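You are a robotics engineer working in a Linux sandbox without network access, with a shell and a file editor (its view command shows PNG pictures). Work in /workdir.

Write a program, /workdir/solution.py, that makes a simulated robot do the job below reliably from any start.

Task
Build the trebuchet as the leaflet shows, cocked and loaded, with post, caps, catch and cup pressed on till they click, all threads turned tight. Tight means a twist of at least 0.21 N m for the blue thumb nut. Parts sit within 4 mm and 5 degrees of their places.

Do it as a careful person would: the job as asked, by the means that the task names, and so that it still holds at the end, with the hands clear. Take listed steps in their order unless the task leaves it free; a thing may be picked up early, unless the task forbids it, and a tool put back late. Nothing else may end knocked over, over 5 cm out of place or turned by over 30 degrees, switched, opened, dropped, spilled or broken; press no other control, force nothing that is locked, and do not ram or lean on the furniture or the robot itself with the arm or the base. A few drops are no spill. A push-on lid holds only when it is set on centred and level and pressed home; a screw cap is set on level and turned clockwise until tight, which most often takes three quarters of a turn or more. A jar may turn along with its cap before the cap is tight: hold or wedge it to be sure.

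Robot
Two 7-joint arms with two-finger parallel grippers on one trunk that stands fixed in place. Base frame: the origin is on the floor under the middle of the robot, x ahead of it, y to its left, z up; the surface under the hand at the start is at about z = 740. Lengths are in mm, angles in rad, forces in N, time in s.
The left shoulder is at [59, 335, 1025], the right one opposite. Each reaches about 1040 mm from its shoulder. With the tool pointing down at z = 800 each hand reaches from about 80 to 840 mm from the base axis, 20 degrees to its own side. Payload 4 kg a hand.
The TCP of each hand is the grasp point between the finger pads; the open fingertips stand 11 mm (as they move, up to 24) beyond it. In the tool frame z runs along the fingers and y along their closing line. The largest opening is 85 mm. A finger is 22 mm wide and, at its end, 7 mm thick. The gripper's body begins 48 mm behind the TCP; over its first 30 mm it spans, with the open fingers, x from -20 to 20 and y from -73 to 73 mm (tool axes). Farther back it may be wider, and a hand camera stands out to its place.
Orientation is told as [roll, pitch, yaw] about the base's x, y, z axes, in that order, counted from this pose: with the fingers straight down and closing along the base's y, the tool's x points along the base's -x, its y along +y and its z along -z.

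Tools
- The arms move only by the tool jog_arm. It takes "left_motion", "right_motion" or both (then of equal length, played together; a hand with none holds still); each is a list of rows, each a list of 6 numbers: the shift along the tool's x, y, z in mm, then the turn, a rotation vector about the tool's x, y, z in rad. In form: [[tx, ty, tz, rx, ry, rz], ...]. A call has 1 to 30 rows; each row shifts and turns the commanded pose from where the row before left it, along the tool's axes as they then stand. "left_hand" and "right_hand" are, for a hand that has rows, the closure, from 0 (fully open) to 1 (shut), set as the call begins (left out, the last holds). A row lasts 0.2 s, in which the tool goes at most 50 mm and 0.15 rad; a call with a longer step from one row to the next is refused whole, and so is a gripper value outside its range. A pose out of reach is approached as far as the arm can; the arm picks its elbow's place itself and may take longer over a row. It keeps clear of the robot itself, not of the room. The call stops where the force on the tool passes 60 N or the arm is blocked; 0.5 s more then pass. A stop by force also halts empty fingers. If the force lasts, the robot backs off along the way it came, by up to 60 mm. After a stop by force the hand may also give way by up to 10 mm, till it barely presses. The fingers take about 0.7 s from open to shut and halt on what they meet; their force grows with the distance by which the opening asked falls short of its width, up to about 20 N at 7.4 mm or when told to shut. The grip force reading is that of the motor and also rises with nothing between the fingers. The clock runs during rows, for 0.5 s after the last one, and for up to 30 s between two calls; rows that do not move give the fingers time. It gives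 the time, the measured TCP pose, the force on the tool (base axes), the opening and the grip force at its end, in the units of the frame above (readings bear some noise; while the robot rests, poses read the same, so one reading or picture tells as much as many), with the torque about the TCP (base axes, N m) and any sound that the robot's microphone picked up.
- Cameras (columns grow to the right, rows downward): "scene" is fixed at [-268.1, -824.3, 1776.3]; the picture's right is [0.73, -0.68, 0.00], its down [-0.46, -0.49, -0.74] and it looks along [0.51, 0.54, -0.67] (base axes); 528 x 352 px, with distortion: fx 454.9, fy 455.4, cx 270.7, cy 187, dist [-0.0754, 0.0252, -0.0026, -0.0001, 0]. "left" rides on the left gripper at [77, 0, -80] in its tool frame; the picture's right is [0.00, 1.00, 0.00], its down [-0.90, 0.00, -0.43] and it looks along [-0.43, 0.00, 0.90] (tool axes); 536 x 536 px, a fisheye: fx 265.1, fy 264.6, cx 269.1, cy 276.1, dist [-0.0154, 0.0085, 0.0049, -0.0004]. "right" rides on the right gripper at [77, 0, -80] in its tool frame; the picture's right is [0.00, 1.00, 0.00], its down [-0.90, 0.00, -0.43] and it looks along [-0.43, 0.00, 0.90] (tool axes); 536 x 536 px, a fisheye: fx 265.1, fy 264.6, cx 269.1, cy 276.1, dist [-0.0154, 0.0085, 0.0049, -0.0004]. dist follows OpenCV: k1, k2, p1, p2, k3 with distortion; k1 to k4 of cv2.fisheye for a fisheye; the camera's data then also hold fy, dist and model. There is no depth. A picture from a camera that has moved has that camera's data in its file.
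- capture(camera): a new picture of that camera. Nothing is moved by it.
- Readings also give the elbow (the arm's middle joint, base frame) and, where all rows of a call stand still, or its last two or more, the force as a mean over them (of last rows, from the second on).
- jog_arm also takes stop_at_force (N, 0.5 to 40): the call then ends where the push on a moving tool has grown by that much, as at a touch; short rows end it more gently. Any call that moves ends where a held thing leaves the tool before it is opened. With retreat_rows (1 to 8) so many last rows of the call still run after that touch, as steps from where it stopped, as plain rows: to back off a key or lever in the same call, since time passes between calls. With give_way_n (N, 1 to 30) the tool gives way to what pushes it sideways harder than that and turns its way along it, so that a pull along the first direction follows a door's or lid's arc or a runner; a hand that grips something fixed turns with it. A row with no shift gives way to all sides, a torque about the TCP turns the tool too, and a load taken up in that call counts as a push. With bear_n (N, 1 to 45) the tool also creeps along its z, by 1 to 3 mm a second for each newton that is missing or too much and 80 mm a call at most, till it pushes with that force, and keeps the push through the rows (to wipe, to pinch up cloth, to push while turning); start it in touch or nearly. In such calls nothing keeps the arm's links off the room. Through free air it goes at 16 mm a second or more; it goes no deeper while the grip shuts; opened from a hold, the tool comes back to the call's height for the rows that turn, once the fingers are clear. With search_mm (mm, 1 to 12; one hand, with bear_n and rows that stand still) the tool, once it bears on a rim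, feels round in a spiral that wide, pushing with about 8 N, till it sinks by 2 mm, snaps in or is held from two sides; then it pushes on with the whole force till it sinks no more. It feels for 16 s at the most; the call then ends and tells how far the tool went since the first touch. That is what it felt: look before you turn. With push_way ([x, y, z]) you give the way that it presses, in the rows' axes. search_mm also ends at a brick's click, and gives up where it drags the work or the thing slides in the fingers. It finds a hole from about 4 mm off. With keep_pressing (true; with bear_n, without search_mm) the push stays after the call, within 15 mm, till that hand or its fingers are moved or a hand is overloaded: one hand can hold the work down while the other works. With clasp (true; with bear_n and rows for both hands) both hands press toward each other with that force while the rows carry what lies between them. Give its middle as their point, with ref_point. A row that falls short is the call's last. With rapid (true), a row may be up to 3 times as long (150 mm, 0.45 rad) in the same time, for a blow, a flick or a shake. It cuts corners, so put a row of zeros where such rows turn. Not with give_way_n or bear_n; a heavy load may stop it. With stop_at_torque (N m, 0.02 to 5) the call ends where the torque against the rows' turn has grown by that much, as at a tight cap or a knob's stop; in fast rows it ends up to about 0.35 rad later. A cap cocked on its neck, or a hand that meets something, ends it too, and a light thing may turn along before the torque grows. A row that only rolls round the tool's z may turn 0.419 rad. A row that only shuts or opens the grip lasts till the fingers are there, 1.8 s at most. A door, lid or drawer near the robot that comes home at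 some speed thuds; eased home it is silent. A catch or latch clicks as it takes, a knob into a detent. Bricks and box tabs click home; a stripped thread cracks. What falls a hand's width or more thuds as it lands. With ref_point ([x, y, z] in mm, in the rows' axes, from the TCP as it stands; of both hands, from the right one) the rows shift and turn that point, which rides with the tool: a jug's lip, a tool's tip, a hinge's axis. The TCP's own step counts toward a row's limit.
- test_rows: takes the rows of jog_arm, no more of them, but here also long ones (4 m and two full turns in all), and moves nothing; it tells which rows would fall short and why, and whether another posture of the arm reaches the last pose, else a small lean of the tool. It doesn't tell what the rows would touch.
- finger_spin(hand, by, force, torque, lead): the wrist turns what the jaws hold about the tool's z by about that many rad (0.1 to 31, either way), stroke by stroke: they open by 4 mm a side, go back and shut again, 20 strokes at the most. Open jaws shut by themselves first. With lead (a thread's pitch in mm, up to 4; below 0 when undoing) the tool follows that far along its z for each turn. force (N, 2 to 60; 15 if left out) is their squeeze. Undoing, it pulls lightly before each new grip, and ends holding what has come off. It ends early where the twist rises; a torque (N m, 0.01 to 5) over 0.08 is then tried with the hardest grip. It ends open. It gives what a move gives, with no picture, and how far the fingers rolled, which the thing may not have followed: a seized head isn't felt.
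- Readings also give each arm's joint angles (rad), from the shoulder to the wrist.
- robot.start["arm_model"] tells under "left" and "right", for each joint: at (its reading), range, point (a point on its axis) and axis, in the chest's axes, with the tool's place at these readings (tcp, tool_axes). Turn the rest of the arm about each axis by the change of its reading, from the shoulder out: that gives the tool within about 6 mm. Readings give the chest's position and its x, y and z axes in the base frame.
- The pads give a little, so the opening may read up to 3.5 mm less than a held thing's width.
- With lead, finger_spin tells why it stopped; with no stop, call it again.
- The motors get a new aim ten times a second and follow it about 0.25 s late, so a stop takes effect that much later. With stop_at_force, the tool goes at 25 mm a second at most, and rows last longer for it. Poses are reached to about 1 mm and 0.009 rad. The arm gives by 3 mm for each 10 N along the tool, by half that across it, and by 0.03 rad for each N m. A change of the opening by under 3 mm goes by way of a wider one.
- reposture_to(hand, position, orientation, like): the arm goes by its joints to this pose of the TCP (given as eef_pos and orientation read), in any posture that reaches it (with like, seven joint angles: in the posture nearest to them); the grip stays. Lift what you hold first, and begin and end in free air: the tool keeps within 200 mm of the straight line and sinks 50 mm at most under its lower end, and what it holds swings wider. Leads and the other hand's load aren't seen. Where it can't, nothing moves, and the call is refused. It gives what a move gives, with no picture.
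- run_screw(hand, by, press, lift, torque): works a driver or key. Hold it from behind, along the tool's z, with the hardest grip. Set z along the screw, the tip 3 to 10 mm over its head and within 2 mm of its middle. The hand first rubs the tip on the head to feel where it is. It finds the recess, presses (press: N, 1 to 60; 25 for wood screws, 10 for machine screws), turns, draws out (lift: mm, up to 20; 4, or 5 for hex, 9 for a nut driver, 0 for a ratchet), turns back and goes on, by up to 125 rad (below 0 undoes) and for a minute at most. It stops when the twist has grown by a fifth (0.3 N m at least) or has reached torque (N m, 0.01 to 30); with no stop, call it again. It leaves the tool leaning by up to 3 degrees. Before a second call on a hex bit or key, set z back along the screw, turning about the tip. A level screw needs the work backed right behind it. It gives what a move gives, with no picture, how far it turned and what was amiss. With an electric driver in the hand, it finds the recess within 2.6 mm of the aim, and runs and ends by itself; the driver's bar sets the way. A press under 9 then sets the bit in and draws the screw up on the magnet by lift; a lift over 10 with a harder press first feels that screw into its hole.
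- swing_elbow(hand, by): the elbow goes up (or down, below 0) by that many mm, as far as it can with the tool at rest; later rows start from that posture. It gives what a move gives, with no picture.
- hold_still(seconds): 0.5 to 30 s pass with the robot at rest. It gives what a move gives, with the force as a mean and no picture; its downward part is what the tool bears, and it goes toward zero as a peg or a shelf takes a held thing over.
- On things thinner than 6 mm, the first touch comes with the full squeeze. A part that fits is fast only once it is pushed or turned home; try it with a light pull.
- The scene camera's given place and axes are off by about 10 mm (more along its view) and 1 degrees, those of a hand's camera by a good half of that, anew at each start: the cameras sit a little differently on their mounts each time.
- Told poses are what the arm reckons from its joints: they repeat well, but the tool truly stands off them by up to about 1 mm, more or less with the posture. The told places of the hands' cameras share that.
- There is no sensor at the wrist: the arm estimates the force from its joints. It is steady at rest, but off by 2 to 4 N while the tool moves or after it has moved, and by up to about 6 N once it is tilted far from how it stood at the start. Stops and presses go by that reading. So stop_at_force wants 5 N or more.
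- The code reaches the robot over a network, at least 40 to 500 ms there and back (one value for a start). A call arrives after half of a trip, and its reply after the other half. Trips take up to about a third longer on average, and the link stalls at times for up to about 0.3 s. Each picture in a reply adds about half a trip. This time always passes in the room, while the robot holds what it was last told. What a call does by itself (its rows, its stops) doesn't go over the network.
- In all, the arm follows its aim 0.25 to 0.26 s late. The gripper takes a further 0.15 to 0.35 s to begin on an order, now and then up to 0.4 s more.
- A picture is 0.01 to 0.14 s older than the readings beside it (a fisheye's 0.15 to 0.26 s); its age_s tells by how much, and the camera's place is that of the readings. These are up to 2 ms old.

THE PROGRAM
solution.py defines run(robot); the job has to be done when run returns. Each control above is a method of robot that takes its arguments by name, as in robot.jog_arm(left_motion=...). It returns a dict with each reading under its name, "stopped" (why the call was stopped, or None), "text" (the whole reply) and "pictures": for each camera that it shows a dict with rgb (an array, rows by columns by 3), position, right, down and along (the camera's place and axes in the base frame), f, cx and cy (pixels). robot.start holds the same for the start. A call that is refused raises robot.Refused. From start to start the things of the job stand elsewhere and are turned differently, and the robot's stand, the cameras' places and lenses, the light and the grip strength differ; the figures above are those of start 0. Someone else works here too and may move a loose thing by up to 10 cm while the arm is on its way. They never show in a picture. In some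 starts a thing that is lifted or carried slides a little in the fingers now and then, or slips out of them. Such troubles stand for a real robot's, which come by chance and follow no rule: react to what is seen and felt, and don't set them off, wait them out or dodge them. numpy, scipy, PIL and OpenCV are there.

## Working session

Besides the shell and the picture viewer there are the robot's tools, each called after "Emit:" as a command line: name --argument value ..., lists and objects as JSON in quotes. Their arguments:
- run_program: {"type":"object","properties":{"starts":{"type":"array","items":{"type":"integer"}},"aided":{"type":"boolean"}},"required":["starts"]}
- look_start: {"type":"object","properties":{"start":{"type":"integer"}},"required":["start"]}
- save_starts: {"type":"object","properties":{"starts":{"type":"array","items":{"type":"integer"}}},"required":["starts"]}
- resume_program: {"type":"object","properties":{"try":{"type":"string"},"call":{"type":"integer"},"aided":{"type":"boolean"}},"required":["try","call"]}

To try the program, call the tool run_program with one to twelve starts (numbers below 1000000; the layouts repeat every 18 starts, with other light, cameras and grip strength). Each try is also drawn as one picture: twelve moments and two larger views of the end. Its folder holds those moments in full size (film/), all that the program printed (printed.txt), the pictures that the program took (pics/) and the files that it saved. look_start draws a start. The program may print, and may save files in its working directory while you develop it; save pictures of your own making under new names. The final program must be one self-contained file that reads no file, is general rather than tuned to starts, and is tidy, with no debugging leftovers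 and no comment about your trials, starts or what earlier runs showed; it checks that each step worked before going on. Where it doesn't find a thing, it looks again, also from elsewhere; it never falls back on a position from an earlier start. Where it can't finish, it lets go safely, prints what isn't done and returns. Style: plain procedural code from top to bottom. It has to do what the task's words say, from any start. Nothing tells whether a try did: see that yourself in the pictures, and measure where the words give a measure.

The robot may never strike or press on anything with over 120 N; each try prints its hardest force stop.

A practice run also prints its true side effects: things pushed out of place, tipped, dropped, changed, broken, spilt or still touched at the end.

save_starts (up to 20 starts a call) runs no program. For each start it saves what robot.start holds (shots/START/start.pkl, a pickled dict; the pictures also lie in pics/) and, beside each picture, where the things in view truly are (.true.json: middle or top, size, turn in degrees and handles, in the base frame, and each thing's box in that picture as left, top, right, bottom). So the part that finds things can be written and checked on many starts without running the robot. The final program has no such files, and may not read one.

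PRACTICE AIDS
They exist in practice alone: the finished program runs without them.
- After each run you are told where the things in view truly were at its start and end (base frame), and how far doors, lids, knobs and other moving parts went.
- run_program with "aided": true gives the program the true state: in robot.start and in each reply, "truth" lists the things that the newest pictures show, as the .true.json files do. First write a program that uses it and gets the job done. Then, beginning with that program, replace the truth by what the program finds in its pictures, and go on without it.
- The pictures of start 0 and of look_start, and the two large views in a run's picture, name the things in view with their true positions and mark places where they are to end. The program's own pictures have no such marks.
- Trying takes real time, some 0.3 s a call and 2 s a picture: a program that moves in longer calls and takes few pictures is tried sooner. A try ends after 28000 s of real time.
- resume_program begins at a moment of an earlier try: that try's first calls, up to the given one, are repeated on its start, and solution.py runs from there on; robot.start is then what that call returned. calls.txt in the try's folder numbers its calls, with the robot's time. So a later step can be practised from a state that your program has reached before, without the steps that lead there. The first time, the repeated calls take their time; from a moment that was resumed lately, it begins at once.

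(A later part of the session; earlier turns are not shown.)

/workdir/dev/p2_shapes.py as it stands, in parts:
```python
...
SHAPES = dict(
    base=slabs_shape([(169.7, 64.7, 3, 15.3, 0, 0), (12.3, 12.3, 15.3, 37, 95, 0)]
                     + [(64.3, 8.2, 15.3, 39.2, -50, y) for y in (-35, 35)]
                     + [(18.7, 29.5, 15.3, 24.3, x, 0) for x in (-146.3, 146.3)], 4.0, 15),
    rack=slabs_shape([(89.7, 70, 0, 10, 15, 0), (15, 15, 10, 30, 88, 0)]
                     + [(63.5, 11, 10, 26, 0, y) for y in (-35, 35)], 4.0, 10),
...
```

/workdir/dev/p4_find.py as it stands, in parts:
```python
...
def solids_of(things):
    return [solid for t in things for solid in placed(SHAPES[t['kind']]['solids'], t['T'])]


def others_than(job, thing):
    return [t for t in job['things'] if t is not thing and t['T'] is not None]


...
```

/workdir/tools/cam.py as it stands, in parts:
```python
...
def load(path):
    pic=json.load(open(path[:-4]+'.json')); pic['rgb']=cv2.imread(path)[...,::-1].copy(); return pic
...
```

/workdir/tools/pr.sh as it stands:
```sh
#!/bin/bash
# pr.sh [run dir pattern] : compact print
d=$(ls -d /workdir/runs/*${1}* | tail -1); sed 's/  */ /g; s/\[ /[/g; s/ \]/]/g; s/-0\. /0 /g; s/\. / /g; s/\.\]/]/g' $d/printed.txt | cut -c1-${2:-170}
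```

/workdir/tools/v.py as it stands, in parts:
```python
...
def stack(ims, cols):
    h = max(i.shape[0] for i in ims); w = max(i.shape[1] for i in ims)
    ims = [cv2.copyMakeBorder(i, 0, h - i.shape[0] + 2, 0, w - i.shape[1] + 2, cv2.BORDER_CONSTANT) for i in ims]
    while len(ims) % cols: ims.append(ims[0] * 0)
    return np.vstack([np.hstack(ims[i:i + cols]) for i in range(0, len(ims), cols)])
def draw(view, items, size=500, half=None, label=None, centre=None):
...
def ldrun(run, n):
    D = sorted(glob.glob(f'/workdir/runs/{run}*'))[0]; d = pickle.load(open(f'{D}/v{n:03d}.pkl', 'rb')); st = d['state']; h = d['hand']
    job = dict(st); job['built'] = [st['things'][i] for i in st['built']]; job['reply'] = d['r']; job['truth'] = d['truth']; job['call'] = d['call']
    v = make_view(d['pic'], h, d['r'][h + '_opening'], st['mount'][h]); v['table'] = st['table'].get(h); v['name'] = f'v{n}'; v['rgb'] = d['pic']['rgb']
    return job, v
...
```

```bash
cd /workdir; cat tools/v.py; ls runs/029_start47 | grep -v pkl; cat tools/mkres.py
```

```text
import sys, pickle, time, glob, os
for _p in sorted(glob.glob('/workdir/dev/p[1-9]_*.py')): exec(compile(open(_p).read(), _p, 'exec'))
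np.set_printoptions(precision=2, suppress=True, linewidth=170)
def ld(path, mount=None):
    d = pickle.load(open(path, 'rb')); h = d['hand']
    v = make_view(d['pic'], h, d['r'][h + '_opening'], MOUNT if mount is None else mount[h]); v['name'] = os.path.basename(path)[:-4]; v['rgb'] = d['pic']['rgb']; return v
def survey_set(s):
    D = glob.glob(f'/workdir/runs/006_start{s}')[0]
    return [ld(f'{D}/{h}{n}.pkl') for h in 'lr' for n in 's01234'], pickle.load(open(D + '/truth.pkl', 'rb'))
def pose(x, y, z, deg=0): return frame(rz(np.radians(deg)), (x, y, z))
def yawof(T): return np.degrees(np.arctan2(T[1, 0], T[0, 0]))
def stack(ims, cols):
    h = max(i.shape[0] for i in ims); w = max(i.shape[1] for i in ims)
    ims = [cv2.copyMakeBorder(i, 0, h - i.shape[0] + 2, 0, w - i.shape[1] + 2, cv2.BORDER_CONSTANT) for i in ims]
    while len(ims) % cols: ims.append(ims[0] * 0)
    return np.vstack([np.hstack(ims[i:i + cols]) for i in range(0, len(ims), cols)])
def draw(view, items, size=500, half=None, label=None, centre=None):
    U, W = [np.zeros((0, 2))], [np.zeros(0)]
    for form, T, oth in items:
        pts, slope, off, w = measure(view, form, T, list(oth) + (view['fingers'] if len(form['solids']) > 1 or form['radius'] > 3 else []), 1.5); U.append(pixels(view, pts)); W.append((np.abs(off) < 0.75) * w)
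    U = np.vstack(U); W = np.concatenate(W)
    c = np.array(centre) if centre is not None else (np.round((U.min(0) + U.max(0)) / 2).astype(int) if len(U) and half != 268 else np.array([268, 268]))
    h = half or (int((U.max(0) - U.min(0)).max() / 2 + 12) if len(U) else 268); s = size / 2 / h
    im = cv2.copyMakeBorder(view['soft'][..., ::-1], 400, 400, 400, 400, cv2.BORDER_CONSTANT)[400 + c[1] - h:400 + c[1] + h, 400 + c[0] - h:400 + c[0] + h]
    im = cv2.resize((255 * (im.clip(0, 255) / 255.) ** 0.75).astype(np.uint8), (size, size), interpolation=cv2.INTER_CUBIC)
    for u, w in zip(U, W):
        q = (u - c + h + 0.5) * s - 0.5; cv2.circle(im, (int(q[0] * 8), int(q[1] * 8)), 6, (0, 255, 0) if w > 0.4 else (0, 0, 255), -1, cv2.LINE_AA, 3)
    im = im[::-1, ::-1].copy(); cv2.putText(im, label or view.get('name', ''), (5, 18), 0, 0.55, (0, 255, 255), 2); return im
KIND = {'ballast block': ('block', 15), 'tower frame': ('tower', 80), 'cross tie': ('tie', 4.5), 'throwing arm': ('arm', 26.5), 'counterweight disc': ('disc', 4.5), 'contest ball': ('ball', 26), 'bearing cap': ('cap', 7.4), 'catch post': ('post', 77.3), 'arm catch': ('catch', 14.3), 'blue thumb nut': ('nut', 7), 'throwing cup': ('cup', 14), 'trebuchet base': ('base', 19.4)}
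def true_things(truth):
    out = []
    for t in truth:
        k, hh = KIND[t['name']]; z = t['centre'][2] - hh
        out.append((k, pose(*t['centre'][:2], 740 if abs(z - 740) < 2 else z, t['yaw'])))
    return out
PAL = np.array([(40,0,60),(200,150,110),(170,170,170),(30,30,30),(60,130,100),(200,240,255),(70,130,190),(0,220,0),(255,0,200),(0,0,255),(0,130,255),(0,255,255),(255,0,0)], np.uint8)
def cal_set(s):
    V, truth = survey_set(s); cal = pickle.load(open('/workdir/dev/cal6.pkl', 'rb'))
    for h in ('left', 'right'):
        W = [v for v in V if v['hand'] == h]
        for v in W: v['cam'] = v['tool'] @ cal[s][0][h]
        t = table_colour(W)
        for v in W: v['table'] = t
    return V, truth, cal[s][1]
def survey2(s):
    D = sorted(glob.glob(f'/workdir/runs/02[4-9]_start{s}'))[0]
    return [ld(f'{D}/{h}{n}.pkl') for h in 'lr' for n in 's0123456'], pickle.load(open(D + '/truth.pkl', 'rb'))
def showm(m): return np.r_[m[:3, 3] - MOUNT[:3, 3], np.degrees(rotvec(m[:3, :3] @ MOUNT[:3, :3].T))]
def calset(s):
    V, truth = survey2(s); B = [T for k, T in true_things(truth) if k == 'base'][0]
    for h in ('left', 'right'):
        W = [v for v in V if v['hand'] == h]; m, base, q = calibrate(W, B); t = table_colour(W)
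        for v in W: v['table'] = t
    return V, truth, base
def dimfit(sets, make, p0, steps, sigma=(3, 3, 0.01, 1e-4, 1e-4, 0.05), rounds=3):
    """sets: list of [views, T, blockers]; coordinate descent on summed edge support"""
    p = dict(p0)
    def score(p):
        form = make(**p); tot = n = 0
        for views, T, bl in sets:
            for v in views:
                _, _, off, w = measure(v, form, T, bl + v['fingers'], 2.0); tot += (w * np.exp(-(off / 0.6) ** 2)).sum(); n += len(w)
        return tot / n
    for r in range(rounds):
        for S in sets: S[1], q = fit(S[0], make(**p), S[1], sigma, S[2])
        for k in steps:
            c = [(score(dict(p, **{k: p[k] + d * steps[k] / (1 + r)})), d) for d in (-3, -2, -1, 0, 1, 2, 3)]
            p[k] += max(c)[1] * steps[k] / (1 + r)
        print(round(max(c)[0], 3), {k: round(x, 1) for k, x in p.items()})
    return p
def anyset(s):
    if glob.glob(f'/workdir/runs/024_start{s}'): return calset(s)
    return cal_set(s)
def ldrun(run, n):
    D = sorted(glob.glob(f'/workdir/runs/{run}*'))[0]; d = pickle.load(open(f'{D}/v{n:03d}.pkl', 'rb')); st = d['state']; h = d['hand']
    job = dict(st); job['built'] = [st['things'][i] for i in st['built']]; job['reply'] = d['r']; job['truth'] = d['truth']; job['call'] = d['call']
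    v = make_view(d['pic'], h, d['r'][h + '_opening'], st['mount'][h]); v['table'] = st['table'].get(h); v['name'] = f'v{n}'; v['rgb'] = d['pic']['rgb']
    return job, v
def terr(job, kind, T):
    c = apply(T, SHAPES[kind]['middle']); tr = [t for t in job['truth'] if KIND.get(t['name'], ('',))[0] == kind]
    return c - min(tr, key=lambda t: length(t['centre'] - c))['centre'] if tr else None
def held(job, v):
    c = [t for t in job['things'] if 'grip' in t and not any(t is b for b in job['built'])]
    return c[0] if len(c) == 1 else min(c, key=lambda t: abs(len(t['kind'])))
calls.txt
film
film.png
pics
printed.txt
solution.py
# mkres.py RUN VIEW : writes dev/resume.py that restores the state dumped with that view
import sys, glob, pickle, base64, zlib
D = sorted(glob.glob(f'/workdir/runs/{sys.argv[1]}*'))[0]; d = pickle.load(open(f'{D}/v{int(sys.argv[2]):03d}.pkl', 'rb'))
open('/workdir/dev/resume.py', 'w').write(f'''
import base64, zlib
_ST = pickle.loads(zlib.decompress(base64.b64decode({base64.b64encode(zlib.compress(pickle.dumps(d['state']))).decode()!r})))
def survey(job):
    _N['job'] = job; _N['look'] = 200
    for k in ('things', 'mount', 'table', 'hull', 'failed'): job[k] = _ST[k]
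    job['built'] = [job['things'][i] for i in _ST['built']]
    return True
@_wrap('build')
def _(g, job, step):
    return True if [i for i, s in enumerate(STEPS) if s is step][0] < len(job['built']) else g(job, step)
''')
print(d['call'], len(d['state']['built']))
```

```bash
cd /workdir; tools/odd.sh 029_start48 130 | head -12; echo; tools/pr.sh 029_start48 130 | sed -n '24,36p'; echo; tools/pr.sh 029_start44 135 | awk '/TAKE tie/{f=1} f' | head -75
```

```text
== 029_start48
[149s c60 v17] inhand s0.95 [-2.3 -0.1 10.4] [-0.4 0.7 0.1] err[0.3 -1.7 -0.9] <block
[149s c60 v17] seat [0 0 0] base moved [0 0] NOFIT <block
[153s c62 v17] down TOUCH [-0.5 -0.5 8.5] r0.3 F [-1 -0.4 -4] <block
[158s c66 v18] inhand s0.96 [-2.2 0.1 10.2] [0.2 0.7 0.4] err[0.3 -1.7 -0.3] tilt1 <block
[158s c66 v18] seat [0 0 0] base moved [0 0] NOFIT <block
[162s c68 v18] down TOUCH [0 0.2 8.7] r0.3 F [-1.2 0.4 -3.3] <block
[180s c70 v18] > jog_arm {'bear_n': 8, 'search_mm': 3} the right tool went since the first touch: [2.5, -0.1, 0.0] <block
[180s c70 v18] press 8 {'search_mm': 3} [2.4 -0.2 0.2] F [-1.8 2.5 3.4] <block
[183s c73 v19] inhand s0.94 [-2.2 -0.2 10.2] [-0.9 0.7 -0.4] err[0.2 -1.5 -0.6] tilt1 <block
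[183s c73 v19] seat [0 0 0] base moved [0 0] NOFIT <block
[187s c75 v19] down TOUCH [-0.4 0.3 9.2] r0.1 F [-0.5 0.7 -2.8] <block

[54s c32 v10] judge disc 10 4 q0.85 [455.7 -302.1 740] y0 t0.0 
[54s c32 v10] judge disc 10 4 q0.84 [587.2 -456.3 740] y0 t0.0 
[54s c32 v10] judge disc 10 4 q0.83 [523.3 -405.6 740] y0 t0.0 
[54s c32 v10] judge ring 10 4 q0.57 [596 -372.7 740] y-0 t0.0 
[96s c38 v12] cal right 7 0.41 [18.4 -2.9 -1.6] [0.3 -3.7 -0.1] [518.3 -42 740] y-90 t0.0
[114s c45 v14] cal left 7 0.39 [-14.4 -2.6 -2.9] [1 2.7 1.4] [516 -42.2 740] y-91 t0.0
[114s c45 v14] TAKE block right cost1.9 w50 tips[0 0 13.7] [435.1 -426.4 774.9] y-83 t0.0 
[130s c50 v15] judge block 1 1 q0.68 [434.4 -425.5 740] y97 t0.0 err[-0.6 0.5 -0.1]
[135s c52 v15] down free [-0.3 -0.3 0.1] r0.2 F [0.4 -0.4 -1.5]
[142s c57 v16] taken 50.0 [0.4 0 -0.3]
[149s c60 v17] inhand s0.95 [-2.3 -0.1 10.4] [-0.4 0.7 0.1] err[0.3 -1.7 -0.9]
[149s c60 v17] seat [0 0 0] base moved [0 0] NOFIT
[153s c62 v17] down TOUCH [-0.5 -0.5 8.5] r0.3 F [-1 -0.4 -4]

[359s c156 v34] TAKE tie left cost2.9 w14.0 tips[0 0 1.9] [428.6 233.1 766.4] y11 t0.0 
[369s c159 v35] judge tie 1 1 q0.92 [429.2 232.8 740] y-169 t0.0 err[-0.8 -0.2 0.6]
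[373s c161 v35] down free [0.2 -0.7 0.1] r0.2 F [0.5 0.7 0.1]
[380s c166 v36] taken 13.9 [0.2 0 -0.4]
[386s c169 v37] inhand s0.65 [0.8 0.7 -0.9] [2.1 0 -0.1] err[-0.7 -0.4 0.4]
[389s c171 v37] down TOUCH [0.9 -0.7 32.5] r0.2 F [0 -0.1 -0.4]
[391s c172 v37] press 8 {} [0.3 0.1 -0.5] F [0.5 -0.8 7.7]
[393s c175 v38] inhand s0.73 [3 0.7 -0.9] [2.5 -6.9 -0] err[-1.2 0.2 0] tilt7
[396s c177 v38] down TOUCH [0.7 -1.4 33.9] r0.2 F [0.8 0.9 1.2]
[398s c178 v38] press 8 {} [0.4 0.1 0] F [0.6 -0.5 8.3]
[415s c179 v38] > jog_arm {'bear_n': 8, 'search_mm': 3} the left tool went since the first touch: [-0.9, -2.3, -0.7]
[415s c179 v38] press 8 {'search_mm': 3} [-0.8 -2.5 -1.2] F [3.2 1.6 6.1]
[417s c182 v39] inhand s0.60 [2.9 0.9 -2] [2.9 -6.7 0.1] err[-0.7 0.1 0.7] tilt3
[420s c184 v39] down TOUCH [1.2 -1.6 34] r0.3 F [1.7 -0.8 2.1]
[422s c185 v39] press 8 {} [-0.3 0.4 -0.3] F [1.5 -1.9 7.7]
[438s c186 v39] > jog_arm {'bear_n': 8, 'search_mm': 3} the left tool went since the first touch: [2.6, 3.4, 0.0]
[438s c186 v39] press 8 {'search_mm': 3} [2.5 3.5 0.2] F [-1.5 -1.7 8.4]
[440s c189 v40] inhand s0.63 [3 0.7 -2.4] [2.3 -6.7 -0.1] err[-1.1 -0.2 0.8] tilt5
[444s c191 v40] down TOUCH [0.4 -1 34] r0.5 F [1 -0.5 1.8]
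[445s c192 v40] press 8 {} [0.8 0 -0.2] F [0.9 -0.9 7.5]
[457s c193 v40] > jog_arm {'bear_n': 8, 'search_mm': 3} the left tool went since the first touch: [-0.4, 7.9, 0.5]
[457s c193 v40] press 8 {'search_mm': 3} [-0.4 8.1 0.4] F [1.8 -0.8 9.7]
[458s c194 v40] PUT False
[464s c197 v41] inhand s0.70 [4.3 0.8 0.6] [1.8 -13.1 0.1] err[-1.8 -0.6 -2.2] tilt10
[467s c200 v42] inhand s0.77 [4.3 0.5 0.5] [1.6 -12.8 0.2] err[-1.9 -0.7 -1.3] tilt4
[472s c202 v42] down TOUCH [-0.2 0.3 0.8] r0.4 F [1.3 1.2 1]
[475s c205 v42] TAKE tie left cost3.8 w14.0 tips[0 0 0.6] [429.2 232.7 766] y11 t0.0 
[480s c208 v43] judge tie 1 1 q0.91 [429.5 232.9 740.9] y-169 t0.0 err[-0.5 -0.1 1.5]
[484s c210 v43] down free [-0.3 0.2 0.2] r0.5 F [0 0 0]
[491s c215 v44] taken 13.9 [-0.4 0 -0.5]
[502s c219 v45] inhand s0.70 [0.6 0.5 -0.2] [1.5 0 -0.1] err[-1.4 -0.4 0.7]
[505s c221 v45] down TOUCH [0.8 -0.1 30.4] r0.3 F [1.2 0.3 0.1]
[507s c222 v45] press 8 {} [0.4 -0.3 -0.2] F [1.1 1.2 7.7]
[509s c225 v46] inhand s0.50 [-1 0.6 5.5] [2 0.8 -1] err[0.5 -0.4 -7] tilt9
[512s c227 v46] down TOUCH [0.9 -0.8 26.4] r0.2 F [-0.2 -0.3 1.4]
[514s c228 v46] press 8 {} [-0.3 0.1 -0.4] F [1.2 -0.4 8.2]
[531s c229 v46] > jog_arm {'bear_n': 8, 'search_mm': 3} the left tool went since the first touch: [-0.4, -3.0, -2.3]
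[531s c229 v46] press 8 {'search_mm': 3} [-0.2 -2.9 -2.2] F [3.4 -0.2 7.5]
[533s c232 v47] inhand s0.49 [-0.4 0.5 3.3] [2.2 0 -0.3] err[-0.4 -1.1 -4.3] tilt9
[536s c234 v47] down TOUCH [-0.4 -0.2 29.3] r0.4 F [-0.5 0.4 1.1]
[538s c235 v47] press 8 {} [1.3 -0.6 -0.4] F [-0.5 1.9 8.7]
[546s c236 v47] > jog_arm {'bear_n': 8, 'search_mm': 3} the left tool went since the first touch: [-0.1, 4.0, -7.8] | stopped in row 4 
[546s c236 v47] press 8 {'search_mm': 3} [-0.4 4 -8.1] F [1.6 0.5 0.3]
[548s c239 v48] inhand s0.48 [-1.3 0.6 6.5] [2.2 0.4 -0.7] err[1.4 -0.6 -8.1] tilt8
[553s c241 v48] down TOUCH [0.6 -1.3 16.6] r0.2 F [3.2 -2.2 -0.4]
[554s c242 v48] press 8 {} [0.5 0.1 -0.5] F [2.3 -1.9 6.4]
[571s c243 v48] > jog_arm {'bear_n': 8, 'search_mm': 3} the left tool went since the first touch: [1.2, 14.7, -3.9]
[571s c243 v48] press 8 {'search_mm': 3} [1.3 14.7 -3.9] F [2.4 -1.3 7.7]
[573s c244 v48] PUT False
[584s c248 v49] TRUTH tower frame [569 135 850] 92.0 27
[584s c248 v49] inhand s0.57 [-1.6 0.4 6.8] [1.5 0.3 -0.3] err[-2.6 -0.4 -7.6] tilt10
[587s c250 v49] down TOUCH [0 -0.4 -1.3] r0.3 F [0.4 -0.1 2.2]
[592s c253 v49] TAKE tie left cost4.1 w14.0 tips[0 0 0.6] [429.7 232.8 766] y11 t0.0 
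[596s c256 v50] judge tie 1 1 q0.88 [431.7 232.5 740.9] y-169 t0.0 err[-0.3 -0.5 1.5]
[600s c258 v50] down free [-0.2 -0.6 0.5] r0.2 F [1 0.8 1.1]
[607s c263 v51] taken 13.9 [-0.1 0 -0.9]
[612s c264 v51] PUT False
[616s c265 v51] PUT False
[618s c266 v51] down TOUCH [-2.4 -2.4 1.3] r0.9 F [0.2 -0.2 0.5]
[622s c269 v51] SET_DOWN None
[629s c273 v52] TRUTH tower frame [568 130 850] 94.0 27
[640s c279 v54] judge tie 3 9 q0.85 [428.3 230.8 739.5] y11 t4.6 err[-0.6 0.4 0.1]
[640s c279 v54] SEEK None
[640s c279 v54] TAKE tie left cost4.9 w14.0 tips[0 0 3.3] [428.8 228.6 767.2] y-169 t4.6 
[648s c282 v55] judge tie 1 1 q0.84 [428.6 229.9 740] y11 t2.4 err[-0.4 -0.3 0.6]
[652s c284 v55] down free [-0.4 0.4 -0] r0.3 F [1.5 -0.3 2.2]
[659s c289 v56] taken 13.9 [0 0 0.1]
[664s c290 v56] PUT False
[670s c293 v57] inhand s0.73 [-0.6 -0.5 0.8] [-0.7 0.3 0] err[-0.7 -0.7 0.5] tilt1
[674s c295 v57] down TOUCH [0 0.3 0.9] r0.2 F [0.9 0.5 1.7]
[679s c298 v57] TAKE tie left cost5.6 w14.0 tips[0 0 0.6] [428.5 229.2 766.3] y-169 t1.2 
[685s c301 v58] judge tie 1 1 q0.81 [428.1 230 741.2] y11 t1.2 err[-0.9 -1.1 1.8]
[690s c303 v58] down free [-0.4 0.5 -0.1] r0.4 F [0.4 -0.6 1.2]
[696s c308 v59] taken 13.9 [-0.1 0 -0.1]
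[705s c310 v59] PUT FalseException ignored on flushing sys.stdout:
BrokenPipeError: [Errno 32] Broken pipe
```

```bash
cd /workdir; for s in 37 38 39 40 43 45 46 49; do tools/odd.sh 029_start$s 125; done
```

```text
== 029_start37
[211s c81 v21] inhand s0.88 [-0.2 -0.1 -2.8] [-0.2 -0.1 -0.1] err[0.2 -1.6 -1] <block
[216s c83 v21] down TOUCH [0.4 0.1 11.9] r0.1 F [-0.1 0.4 -2.9] <block
[220s c87 v22] inhand s0.84 [-0.2 -0.3 -2.7] [-0.2 -0.1 -0.1] err[-0.4 -2 -1.1] <block
[225s c89 v22] down TOUCH [0.8 0 12.2] r0.1 F [-0.7 -0.3 -2.4] <block
[232s c91 v22] > jog_arm {'bear_n': 8, 'search_mm': 3} the left tool went since the first touch: [-1.8, 3.6, -8.8] | stopped 
[232s c91 v22] press 8 {'search_mm': 3} [-2 3.8 -8.7] F [1 -0.2 -2] <block
[272s c112 v26] down TOUCH [0.2 -0.6 25.9] r0.3 F [-0.3 -0.1 1.3] <tower
[281s c118 v27] down TOUCH [0.1 -0.5 26.1] r0.1 F [0 0.1 0.2] <tower
[292s c120 v27] > jog_arm {'bear_n': 8, 'search_mm': 3} the left tool went since the first touch: [-5.6, 1.7, -23.9] | stoppe
[292s c120 v27] press 8 {'search_mm': 3} [-5.6 1.8 -23.7] F [1.1 0.8 0.1] <tower
[338s c142 v31] down TOUCH [0.4 0.3 25.7] r0.4 F [0.6 -1.1 1] <tower
[348s c148 v32] down TOUCH [-0.7 -0.1 26.2] r0.4 F [0.2 -0.3 0.5] <tower
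[361s c150 v32] > jog_arm {'bear_n': 8, 'search_mm': 3} the left tool went since the first touch: [-0.3, 2.9, -23.1] | stoppe
[361s c150 v32] press 8 {'search_mm': 3} [-0.2 2.9 -22.9] F [-0.1 -0.1 -0.1] <tower
[450s c191 v40] inhand s0.72 [2.1 -0.3 -4.2] [-0.9 -0.6 0.1] err[0.2 -0.6 0.2] <tie
[455s c193 v40] down TOUCH [0.7 -0.3 19.6] r0.2 F [0 0 1.2] <tie
[460s c197 v41] inhand s0.84 [1.5 -0.9 -2.9] [-3.1 -1.3 -0] err[0.5 0 -1.4] tilt1 <tie
[465s c199 v41] down TOUCH [0.3 0.3 17.7] r0.4 F [0.2 -1 1.1] <tie
[470s c201 v41] > jog_arm {'bear_n': 8, 'search_mm': 3} the left tool went since the first touch: [-1.5, 1.1, -12.8] | stoppe
[470s c201 v41] press 8 {'search_mm': 3} [-1.7 1.1 -12.9] F [-0.7 -0.3 1] <tie
[486s c210 v43] judge tie 2 1 q0.64 [557.5 -51 784.8] y-0 t0.2 err[0.5 0 0.4]
[486s c210 v43] judge tie 2 5 q0.71 [557.5 -50.6 784.8] y-0 t4.3 err[0.6 0 0.4]
[610s c266 v54] inhand s0.88 [-1.4 0.2 -3.6] [0.6 4.2 -0.2] err[-0.8 0 -1.7] tilt1 <catch
[616s c268 v54] down TOUCH [0.7 -0.2 4] r0.8 F [-0.6 0.6 0.3] <catch
[630s c276 v56] judge catch 2 1 q0.64 [557.3 -145 900.2] y-90 t0.2 err[0.3 0 0.5]
[630s c276 v56] judge catch 2 5 q0.68 [556.9 -144.6 900] y-90 t2.9 err[0.5 0 0.3]
[658s c289 v59] inhand s0.87 [0.1 -0.1 -2.8] [-0.2 0 0.1] err[-0.4 -0.4 -2] <cap
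[664s c291 v59] down TOUCH [0.3 0.3 3.5] r0.2 F [-0.2 -0.2 0.9] <cap
[699s c309 v63] inhand s0.59 [0.1 0.1 -2.5] [-0.2 0.2 0] err[-0.3 0.6 -1.4] tilt1 <cap
[744s c330 v67] inhand s0.81 [1.2 0.3 -3] [0.9 -0.7 -0.1] err[-0.5 -0.6 -1.2] <disc
[752s c332 v67] down TOUCH [1.2 -0.1 3.1] r0.2 F [0.3 -0.7 1.1] <disc
real 1926 cpu 89 sim 1212.6 looks 90 <ball
== 029_start38
[224s c104 v25] down TOUCH [0.1 -0.2 22.1] r0.3 F [-0.3 0.3 -0.7] <tower
[233s c110 v26] down TOUCH [0.6 0.4 21.2] r0.3 F [2 1.7 -0.9] <tower
[248s c120 v28] judge tower 2 1 q0.73 [600.4 -9.4 754.7] y89 t0.1 err[0.3 -1.3 -0.3]
[248s c120 v28] judge tower 2 5 q0.73 [600.4 -9.3 755.1] y89 t0.1 err[0.3 -1.3 0.1]
[280s c136 v31] down TOUCH [0.1 0.2 19.6] r0.3 F [1 1.7 -1.3] <tower
[292s c145 v33] judge tower 2 1 q0.72 [530.3 -7.9 755] y89 t0.1 err[0.5 -0.8 0]
[292s c145 v33] judge tower 2 5 q0.70 [530.3 -7.9 755.4] y89 t0.1 err[0.5 -0.8 0.4]
real 1696 cpu 84 sim 1037.5 looks 87 <ball
== 029_start39
[262s c123 v29] down TOUCH [-0.2 -0.4 20.8] r0.3 F [-0.8 -0.8 0.7] <tower
real 1730 cpu 78 sim 1065.7 looks 85 <ball
== 029_start40
[243s c104 v25] down TOUCH [-0.8 -0.1 23.2] r0.2 F [-1.2 0.5 0.8] <tower
[252s c110 v26] down TOUCH [0.5 -0.2 24.4] r0.3 F [-0.8 1.3 -0.2] <tower
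[259s c112 v26] > jog_arm {'bear_n': 8, 'search_mm': 3} the left tool went since the first touch: [1.9, -0.3, -21.6] | stoppe
[259s c112 v26] press 8 {'search_mm': 3} [2 -0.4 -22] F [-2.1 0.9 1] <tower
[301s c133 v30] down TOUCH [0.6 0.2 21.4] r0.7 F [1.9 1.2 0.7] <tower
[312s c139 v31] down TOUCH [1.3 0.8 21.6] r0.6 F [2.1 1 1.4] <tower
[328s c149 v33] judge tower 2 1 q0.38 [482.8 -36.3 754.7] y91 t0.4 err[0.7 -7.9 -12.3] tilt7
[328s c149 v33] judge tower 2 5 q0.68 [482.9 -38 768.9] y91 t6.7 err[-0.2 0.2 1.4] tilt7
[328s c149 v33] IS_SEATED False <tower
[358s c164 v36] down TOUCH [1.1 0.3 21.2] r0.2 F [-0.2 0.9 1.2] <tower
[369s c170 v37] down TOUCH [-0.2 0.6 23.8] r0.4 F [-1.9 0.4 0.5] <tower
[381s c172 v37] > jog_arm {'bear_n': 8, 'search_mm': 3} the left tool went since the first touch: [2.6, 1.7, -23.8] | stopped
[381s c172 v37] press 8 {'search_mm': 3} [2.3 1.4 -23.7] F [1.9 1.3 1.1] <tower
[513s c237 v49] down TOUCH [-0.1 0.1 19.9] r0.3 F [-1.2 -1.8 -1.8] <post
[523s c244 v50] judge post 1 1 q0.42 [519 -181.5 754.7] y-90 t0.1 err[-0.8 -0.5 -0]
real 1915 cpu 92 sim 1219.4 looks 92 <ball
== 029_start43
[228s c103 v25] inhand s0.82 [-3.8 0.1 14] [0 -0.3 -0.2] err[0.9 1.8 -14.5] tilt1 <tower
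[234s c105 v25] down free [-0.1 0.1 -14.4] r0.6 F [0.4 2 0.7] <tower
[315s c151 v34] TAKE tie right cost8.5 w14.0 tips[-24 0 7.3] [502.3 142.3 766.4] y153 t0.0 RELAY [480 56 749.2] y-45 t0.0
[504s c249 v52] inhand s0.88 [-2 0.2 -1.1] [0.3 3.9 -0.7] err[-0.3 0 1] <catch
real 1707 cpu 87 sim 1078.5 looks 87 <ball
== 029_start45
[164s c77 v20] PUT False <block
[193s c96 v23] PUT False <block
[234s c120 v27] down TOUCH [0.3 0.5 6.4] r0.4 F [0.3 1.4 -5.4] <block
[263s c139 v31] inhand s0.83 [0 0.2 7.6] [0.1 0.1 0.1] err[-0.7 -1.6 -7.2] <tower
[269s c141 v31] down TOUCH [0 -1.5 -6.4] r0.2 F [0.1 1.2 -0.1] <tower
[294s c159 v35] inhand s0.84 [-0.1 0.1 7.1] [0.1 0.1 0.3] err[-0.1 -0.6 -7.5] tilt1 <tower
[300s c161 v35] down free [-0.2 -0.5 -7] r0.6 F [1.4 -1.6 4] <tower
[426s c227 v47] down TOUCH [-0.4 0.2 18.2] r0.2 F [2.3 -0.4 -0.7] <post
[522s c279 v57] judge cap 1 1 q0.00 [730.8 216.3 740] y-75 t0.0 err[36.8 -42.7 0.4]
[522s c279 v57] NOT TAKEN 46.5  <cap
[664s c357 v72] down TOUCH [1.2 -0.9 34.3] r0.4 F [0.3 -0.1 1.3] <disc
real 1670 cpu 83 sim 1032.2 looks 92 <ball
== 029_start46
[540s c248 v52] NOT TAKEN 0.0  <cap
[542s c249 v52] > jog_arm {} stopped in row 1 (left hand): the held thing left the tool; the commanded pose is now the measur
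[546s c252 v53] BACK_OFF False <cap
[546s c252 v53] NOT TAKEN 0.0  <cap
real 1825 cpu 83 sim 1134.4 looks 87 <ball
== 029_start49
[239s c105 v25] down TOUCH [-0.1 0.4 20.1] r0.6 F [-0.2 0.7 -0.8] <tower
[249s c111 v26] down TOUCH [0.2 1.2 19.9] r0.6 F [-0.6 0.6 -0.1] <tower
[262s c120 v28] judge tower 2 1 q0.75 [603.5 64.5 754.6] y88 t0.1 err[0.4 -0.6 -0.4]
[262s c120 v28] judge tower 2 5 q0.74 [603.6 64.5 754.8] y88 t0.2 err[0.4 -0.6 -0.2]
[291s c134 v31] inhand s0.92 [-0.3 0.6 6.8] [-0.1 0.1 -0.7] err[0 0.5 -1.2] <tower
[296s c136 v31] down TOUCH [-0.3 -0.3 19.9] r0.4 F [-0.6 0.5 0] <tower
[301s c140 v32] inhand s0.92 [-0.3 0.6 6.7] [-0.2 0 -0.7] err[-0.2 -0.1 -0.1] <tower
[771s c375 v76] inhand s0.83 [1.5 -0.1 0.8] [-0.4 -5.5 -0.2]  <nut
[1049s c414 v82] down TOUCH [0.2 0.9 8.1] r0.2 F [-0.8 1.9 2.6] <cup
real 1773 cpu 85 sim 1104.5 looks 87 <ball
```

```bash
cd /workdir; tools/pr.sh 029_start44 135 | sed -n '3,8p;24,72p' | grep -v "judge \(disc\|ring\)"; echo; tools/pr.sh 029_start37 135 | grep -E "cal |TRUTH|seat " | head -20
```

```text
[51s c32 v10] cal left 5 0.79 [-6.8 -3.5 1.5] [0 0.4 0.6] [570.2 72.8 740] y-90 t0.0
[51s c32 v10] cal left 5 0.59 [-6.5 -3.8 1.7] [-0.1 0.4 0.6] [570.2 72.9 740] y90 t0.0
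[51s c32 v10] cal right 5 0.76 [-6.5 -2.5 -1.1] [-0.1 -0.2 0.2] [570.1 73.6 740] y-90 t0.0
[51s c32 v10] cal right 5 0.55 [-6.4 -2.4 -0.9] [-0.1 -0.2 0.2] [570.1 73.5 740] y90 t0.0
[51s c32 v10] judge leaflet 10 4 q1.00 [783.9 50.2 739.9] y-0 t0.0 
[51s c32 v10] judge rack 10 10 q0.71 [641.4 374.6 740] y-90 t0.0 
[93s c38 v12] cal right 7 0.76 [-5.2 -2.1 -0.9] [-0.1 -0.4 0.4] [570.9 73.3 740] y-90 t0.0
[112s c45 v14] cal left 7 0.81 [-5.6 -3.8 1.9] [-0.1 0.2 0.6] [570.4 72.8 740] y-90 t0.0
[112s c45 v14] TAKE block left cost1.9 w50 tips[0 0 13.7] [377.5 -7.9 774.9] y-170 t0.0 
[117s c48 v15] judge block 1 1 q0.95 [378 -8.1 740] y9 t0.0 err[-1 -0.1 -0.1]
[121s c50 v15] down free [-0.4 -0.7 -0.3] r0.1 F [0.8 0.4 0.6]
[128s c55 v16] taken 49.9 [0.3 0 -0.2]
[133s c58 v17] inhand s0.91 [-0.2 0 -0.6] [-0.1 -1.3 -0.2] err[-0.4 -0.5 -0.1]
[138s c60 v17] down TOUCH [0.1 0.5 0.3] r0.3 F [1.9 -0.2 -1.4]
[143s c65 v18] judge block 1 1 q0.85 [569.3 -74.2 755.7] y90 t0.1 err[-0.7 -0.2 0.5]
[143s c65 v18] IS_SEATED True
[143s c65 v18] TAKE block right cost3.1 w30 tips[0 0 15] [722.2 -160.6 777.6] y72 t15.0 
[156s c69 v19] judge block 1 1 q0.66 [723.8 -156 769.7] y-18 t0.0 err[-1.2 -1 -0.2]
[160s c71 v19] down free [-0.6 -0.3 -0.3] r0.4 F [-0.6 1.4 0]
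[167s c76 v20] taken 30.0 [-0.6 0 -0.2]
[174s c79 v21] inhand s0.79 [-0.6 0 0.1] [-0.1 1.4 -0.1] err[-0.9 0.2 -0.6]
[178s c81 v21] down free [0.3 0.3 0.2] r0.4 F [-2.6 0.6 0.5]
[184s c86 v22] judge block 1 1 q0.68 [571.2 219.8 784.7] y-91 t0.1 err[-0.8 -0.2 -0.1]
[184s c86 v22] IS_SEATED True
[184s c86 v22] TAKE tower left cost0.0 w8.2 tips[0 0 121] [676.1 374.7 896.7] y90 t0.0 
[202s c91 v23] judge tower 1 1 q0.78 [675.8 375.4 751.3] y-90 t0.2 err[-1.3 0.1 1.3]
[206s c93 v23] down free [0.1 -0.1 -0.2] r0.2 F [0.9 0.7 -0.2]
[214s c98 v24] taken 7.6 [1.4 0 -0.6]
[223s c102 v25] inhand s0.87 [0.1 0.2 0.5] [0.2 0.3 -0.1] err[-0.9 0 -0.4]
[230s c104 v25] down TOUCH [1.4 0.3 0.3] r0.3 F [0.9 -2 1.5]
[235s c109 v26] judge tower 1 1 q0.84 [605.7 122.3 755.3] y90 t0.1 err[-0.3 -0.5 0.3]
[235s c109 v26] IS_SEATED True
[235s c109 v26] TAKE tower left cost0.0 w8.2 tips[0 0 121] [606.2 374.7 896.9] y90 t0.2 
[244s c113 v27] judge tower 1 1 q0.60 [603 384.7 752] y-91 t2.8 err[-2.8 6.1 1.9]
[249s c115 v27] down free [-0.2 0.7 -0.6] r0.4 F [0.1 0 0.2]
[255s c120 v28] taken 7.6 [0.9 0 0.8]
[265s c124 v29] inhand s0.76 [-0.5 0.2 4.3] [0.2 -0.3 -0.2] err[-0.9 -5 4.4] tilt2
[269s c126 v29] down TOUCH [0.8 -0.5 27.1] r0.3 F [0.9 -0.3 0.3]
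[271s c127 v29] press 8 {} [-0.1 -0.8 -0.5] F [0.4 -1.3 8.4]
[273s c130 v30] inhand s0.69 [-0.3 0.2 4.4] [0.2 0.4 -0.3] err[-1 -5.2 4.4] tilt1
[278s c132 v30] down TOUCH [0.5 -0.5 26.2] r0.4 F [0.9 0.6 1]
[279s c133 v30] press 8 {} [-0.4 -0.7 -0.6] F [0.5 -0.7 8]
[296s c134 v30] > jog_arm {'bear_n': 8, 'search_mm': 3} the left tool went since the first touch: [-0.9, -0.7, -4.5]
[296s c134 v30] press 8 {'search_mm': 3} [-0.9 -0.7 -4.5] F [2.2 -0.9 6.4]
[299s c137 v31] inhand s0.66 [-0.3 0.2 -0.5] [0.4 -0.2 -0.4] err[-1.2 -9.9 7.9] tilt7
[303s c139 v31] down TOUCH [0.4 0.4 26.8] r0.6 F [0.9 0.7 1.5]
[305s c140 v31] press 8 {} [-0.2 -0.9 -0.5] F [0.9 -0.6 7]
[321s c141 v31] > jog_arm {'bear_n': 8, 'search_mm': 3} the left tool went since the first touch: [1.9, 0.4, -2.6]
[321s c141 v31] press 8 {'search_mm': 3} [1.8 0.4 -2.6] F [-0.9 -2 6.2]
[324s c144 v32] inhand s0.71 [-0.4 0.1 10.7] [0.2 -0.6 -0.2] err[-0.7 -12.5 -3.3] tilt11
[330s c146 v32] down TOUCH [0 -0.2 13.1] r0.4 F [0.7 0.4 1.2]

[62s c32 v10] cal left 5 0.78 [3.5 1.3 -19] [-0.1 -0.1 0.1] [557 -50.1 740] y-90 t0.0
[62s c32 v10] cal left 5 0.58 [4 1.2 -18.6] [-0.2 -0.2 0.1] [557 -49.9 740] y90 t0.0
[62s c32 v10] cal right 5 0.76 [-1.2 -0.7 -9.1] [-0.2 0.1 0.1] [555.6 -49.8 740] y-90 t0.0
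[62s c32 v10] cal right 5 0.56 [-1 -0.7 -8.9] [-0.2 0.1 0.1] [555.6 -49.9 740] y90 t0.0
[105s c38 v12] cal right 7 0.79 [0.1 -0.7 -8.8] [-0.3 -0.1 0.2] [556.3 -49.9 740] y-90 t0.0
[127s c45 v14] cal left 7 0.8 [5.3 0.6 -18.3] [-0.2 -0.4 0.1] [557.1 -50 740] y-90 t0.0
[520s c224 v46] seat [-0.6 -1.5 -0.5] base moved [-1.5 0.6] 
[711s c316 v64] seat [-2.9 0.5 -0.3] base moved [0.2 -0.2] 
[837s c373 v75] seat [-1.6 -0.4 0] base moved [0 0.2] 
[904s c404 v81] seat [0.2 1.6 -0.2] base moved [1.3 -0.2] 
[1116s c414 v82] seat [0 2 -0.2] base moved [0 -0] 
[1197s c450 v89] seat [0.3 1.5 -0] base moved [0.1 -0.1] 
[1208s c457 v90] seat [0.3 1.5 0.1] base moved [-0.1 0] 
```

```bash
cd /workdir; cat > /tmp/a.py <<'E'
exec(open('/workdir/tools/v.py').read())
ims=[]
for n in (33,37,38,45):
    job,v=ldrun('029_start44',n)
    items=[(SHAPES[t['kind']],t['T'],solids_of(others_than(job,t))) for t in job['built']]
    ims.append(draw(v,items,size=600,half=200,centre=(268,268)))
    print(n,[(t['name'],t['centre'],t['yaw'],t['tilt']) for t in job['truth'] if 'tower' in t['name'] or 'base' in t['name']])
cv2.imwrite('/tmp/o.png',stack(ims,2))
E
python3 /tmp/a.py
```

```text
33 [('trebuchet base', [571.0, 73.0, 759.0], -90.0, 0), ('tower frame', [536.0, 133.0, 847.0], 90.0, 15), ('tower frame', [606.0, 123.0, 835.0], 90.0, 0)]
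37 [('trebuchet base', [571.0, 73.0, 759.0], -90.0, 0), ('tower frame', [536.0, 129.0, 847.0], 90.0, 15), ('tower frame', [606.0, 123.0, 835.0], 90.0, 0)]
38 [('trebuchet base', [571.0, 73.0, 759.0], -90.0, 0), ('tower frame', [535.0, 126.0, 847.0], 90.0, 14), ('tower frame', [606.0, 123.0, 835.0], 90.0, 0)]
45 [('trebuchet base', [571.0, 73.0, 759.0], -90.0, 0), ('tower frame', [536.0, 129.0, 847.0], 90.0, 14), ('tower frame', [606.0, 124.0, 835.0], 90.0, 0)]
```

View /tmp/o.png

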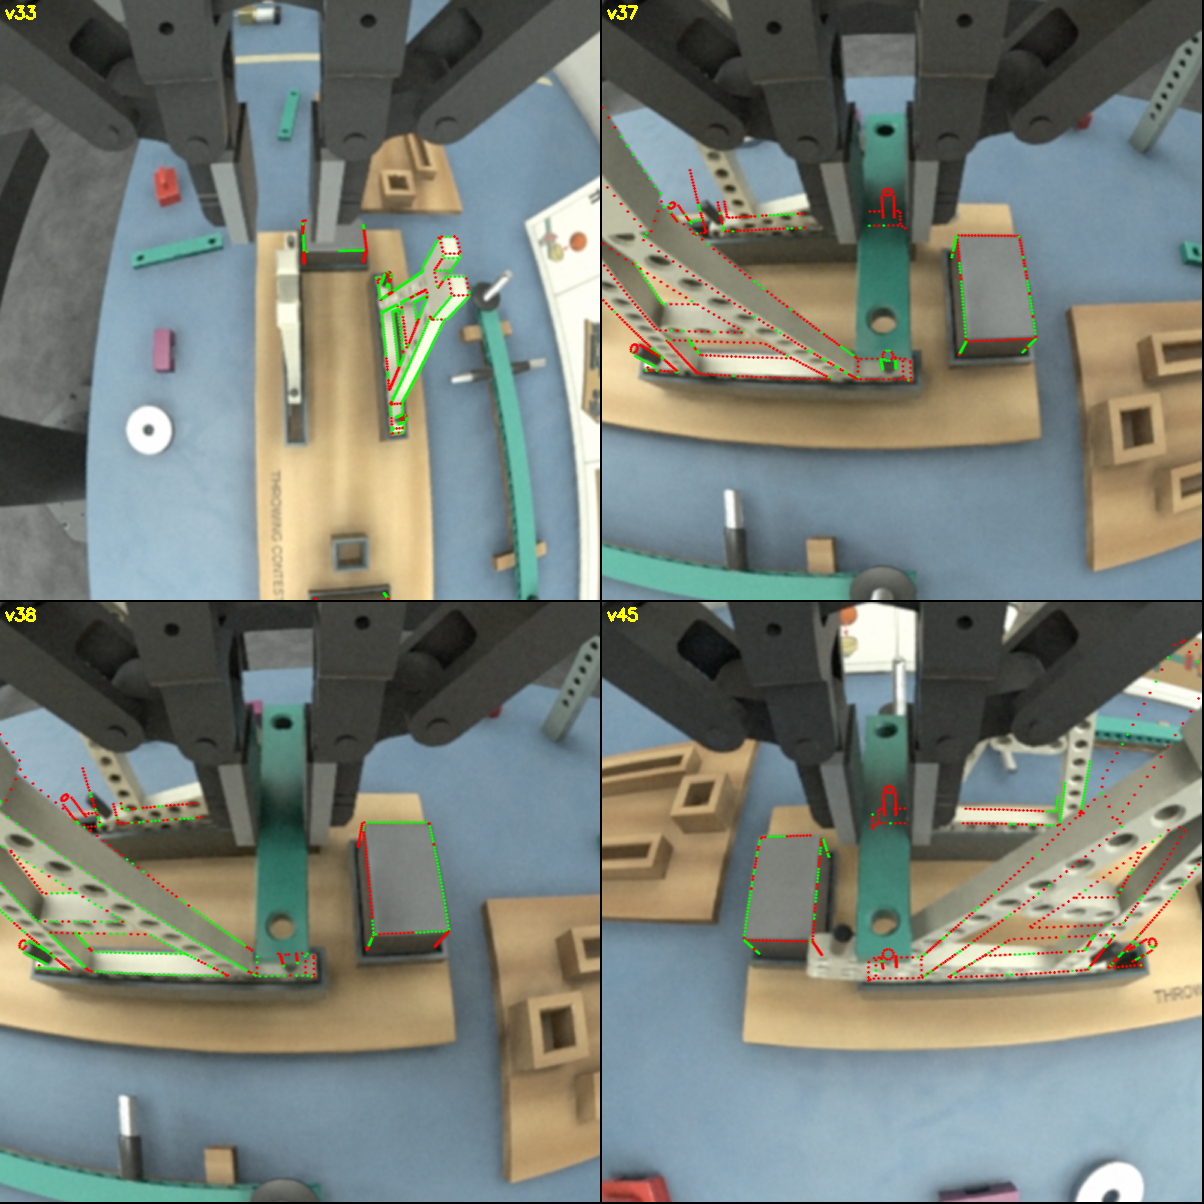

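```bash
cd /workdir; cat > /tmp/a.py <<'E'
import pickle, glob, numpy as np
for D in sorted(glob.glob('/workdir/runs/02[789]_start*')):
    try: d=pickle.load(open(D+'/v001.pkl','rb'))
    except Exception as e: continue
    zs={}
    for n in range(1,11):
        for t in pickle.load(open(D+f'/v{n:03d}.pkl','rb'))['truth']: zs[t['name'][:12]]=t['centre'][2]
    print(D[-11:], d['r'].get('chest position'), d['r'].get('chest axes'), {k:zs.get(k) for k in ('trebuchet ba','counterweigh','contest ball','catch post')})
print(d['r'].keys()); print(d['truth'][0])
E
python3 /tmp/a.py; tools/pr.sh 029_start37 135 | sed -n '30,52p'
```

```text
/028_start0 [-0.1, 0.0, 1024.9] [[1.0, 0.0, 0.0], [0.0, 1.0, 0.0], [0.0, 0.0, 1.0]] {'trebuchet ba': 759.0, 'counterweigh': 744.0, 'contest ball': 766.0, 'catch post': 817.0}
028_start23 [0.2, -0.0, 1024.9] [[1.0, 0.0, 0.0], [0.0, 1.0, 0.0], [0.0, 0.0, 1.0]] {'trebuchet ba': 759.0, 'counterweigh': 744.0, 'contest ball': 766.0, 'catch post': 827.0}
028_start24 [0.1, 0.2, 1024.7] [[1.0, 0.0, 0.0], [0.0, 1.0, 0.0], [0.0, 0.0, 1.0]] {'trebuchet ba': 759.0, 'counterweigh': 744.0, 'contest ball': 766.0, 'catch post': 817.0}
028_start33 [-0.0, -0.2, 1024.9] [[1.0, 0.0, 0.0], [0.0, 1.0, 0.0], [0.0, 0.0, 1.0]] {'trebuchet ba': 759.0, 'counterweigh': 744.0, 'contest ball': 766.0, 'catch post': 817.0}
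029_start37 [-0.0, -0.0, 1024.8] [[1.0, 0.0, 0.0], [0.0, 1.0, 0.0], [0.0, 0.0, 1.0]] {'trebuchet ba': 759.0, 'counterweigh': 744.0, 'contest ball': 766.0, 'catch post': 817.0}
029_start38 [-0.0, -0.2, 1024.9] [[1.0, 0.0, 0.0], [0.0, 1.0, 0.0], [0.0, 0.0, 1.0]] {'trebuchet ba': 759.0, 'counterweigh': 744.0, 'contest ball': 766.0, 'catch post': 817.0}
029_start39 [0.1, 0.2, 1025.0] [[1.0, 0.0, 0.0], [0.0, 1.0, 0.0], [0.0, 0.0, 1.0]] {'trebuchet ba': 759.0, 'counterweigh': 744.0, 'contest ball': 766.0, 'catch post': 817.0}
029_start40 [0.0, -0.0, 1024.8] [[1.0, 0.0, 0.0], [0.0, 1.0, 0.0], [0.0, 0.0, 1.0]] {'trebuchet ba': 759.0, 'counterweigh': 744.0, 'contest ball': 766.0, 'catch post': 817.0}
029_start43 [-0.1, -0.0, 1024.6] [[1.0, 0.0, 0.0], [0.0, 1.0, 0.0], [0.0, 0.0, 1.0]] {'trebuchet ba': 759.0, 'counterweigh': 744.0, 'contest ball': 766.0, 'catch post': 817.0}
029_start44 [-0.1, -0.1, 1024.7] [[1.0, 0.0, 0.0], [0.0, 1.0, 0.0], [0.0, 0.0, 1.0]] {'trebuchet ba': 759.0, 'counterweigh': 744.0, 'contest ball': 766.0, 'catch post': 817.0}
029_start45 [-0.0, -0.0, 1024.9] [[1.0, 0.0, 0.0], [0.0, 1.0, 0.0], [0.0, 0.0, 1.0]] {'trebuchet ba': 759.0, 'counterweigh': 744.0, 'contest ball': 766.0, 'catch post': 817.0}
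029_start46 [-0.2, 0.0, 1024.7] [[1.0, 0.0, 0.0], [0.0, 1.0, 0.0], [0.0, 0.0, 1.0]] {'trebuchet ba': 759.0, 'counterweigh': 744.0, 'contest ball': 766.0, 'catch post': 817.0}
029_start47 [-0.1, -0.2, 1024.8] [[1.0, 0.0, 0.0], [0.0, 1.0, 0.0], [0.0, 0.0, 1.0]] {'trebuchet ba': 759.0, 'counterweigh': 744.0, 'contest ball': 766.0, 'catch post': 817.0}
029_start48 [-0.0, 0.0, 1024.7] [[1.0, 0.0, 0.0], [0.0, 1.0, 0.0], [0.0, 0.0, 1.0]] {'trebuchet ba': 759.0, 'counterweigh': 744.0, 'contest ball': 766.0, 'catch post': 817.0}
029_start49 [-0.0, 0.1, 1024.9] [[1.0, 0.0, 0.0], [0.0, 1.0, 0.0], [0.0, 0.0, 1.0]] {'trebuchet ba': 759.0, 'counterweigh': 744.0, 'contest ball': 766.0, 'catch post': 817.0}
029_start50 [0.1, -0.0, 1024.9] [[1.0, 0.0, 0.0], [0.0, 1.0, 0.0], [0.0, 0.0, 1.0]] {'trebuchet ba': 759.0, 'counterweigh': 744.0, 'contest ball': 766.0, 'catch post': 817.0}
dict_keys(['stopped', 'clock', 'left_eef_pos', 'left_orientation', 'left_force', 'left_mean force', 'left_torque', 'left_opening', 'left_grasp_force', 'left_joint angles', 'left_elbow', 'right_eef_pos', 'right_orientation', 'right_force', 'right_mean force', 'right_torque', 'right_opening', 'right_grasp_force', 'right_joint angles', 'right_elbow', 'chest position', 'chest axes'])
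{'name': 'trebuchet base', 'centre': [616.0, 11.0, 759.0], 'size': [340.0, 130.0, 39.0], 'yaw': -89.0, 'tilt': 0, 'foot_top_z': [740.0, 779.0]}
[127s c45 v14] TAKE block right cost1.9 w50 tips[0 0 13.7] [425.5 -387.7 774.9] y-12 t0.0 
[142s c49 v15] judge block 1 1 q0.93 [425.3 -387.2 740] y168 t0.0 err[-0.7 -0.2 -0.1]
[147s c51 v15] down free [-0.6 0 -0.5] r0.3 F [-0.3 -0.5 -1]
[155s c56 v16] taken 49.9 [-0.5 0 0.1]
[162s c59 v17] inhand s0.82 [0.2 0.3 -0] [0.1 -0.2 -0.3] err[-0.1 -0.6 0]
[167s c61 v17] down free [0.7 -1.1 0.1] r0.5 F [0.2 -1.6 -0.3]
[174s c66 v18] judge block 1 1 q0.61 [556.6 -196.5 754.9] y-90 t0.2 err[-0.4 -0.5 -0.2]
[174s c66 v18] IS_SEATED True
[174s c66 v18] TAKE block left cost3.2 w50 tips[0 0 15] [446.6 -56.6 775.3] y-80 t15.0 
[186s c70 v19] judge block 1 1 q0.73 [443.7 -37.3 754.8] y-85 t90.0 err[0.2 -0.9 -0.2]
[191s c72 v19] down free [0.1 0.3 -0.6] r0.1 F [-0.9 -0.9 0.9]
[199s c77 v20] taken 49.9 [0.4 0 -0]
[211s c81 v21] inhand s0.88 [-0.2 -0.1 -2.8] [-0.2 -0.1 -0.1] err[0.2 -1.6 -1]
[216s c83 v21] down TOUCH [0.4 0.1 11.9] r0.1 F [-0.1 0.4 -2.9]
[217s c84 v21] press 8 {} [0.3 0 -0.1] F [-2.8 1.9 5.6]
[220s c87 v22] inhand s0.84 [-0.2 -0.3 -2.7] [-0.2 -0.1 -0.1] err[-0.4 -2 -1.1]
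[225s c89 v22] down TOUCH [0.8 0 12.2] r0.1 F [-0.7 -0.3 -2.4]
[226s c90 v22] press 8 {} [0.2 0 -0.2] F [-1.1 0.3 4]
[232s c91 v22] > jog_arm {'bear_n': 8, 'search_mm': 3} the left tool went since the first touch: [-1.8, 3.6, -8.8] | stopped in row 4 (
[232s c91 v22] press 8 {'search_mm': 3} [-2 3.8 -8.7] F [1 -0.2 -2]
[238s c96 v23] judge block 1 1 q0.82 [556.4 82.6 769.7] y-106 t89.8 err[0.3 -0.5 -0.2]
[238s c96 v23] IS_SEATED True
[238s c96 v23] TAKE tower left cost0.0 w8.2 tips[0 0 121] [643.8 298 895.5] y90 t0.1 
```

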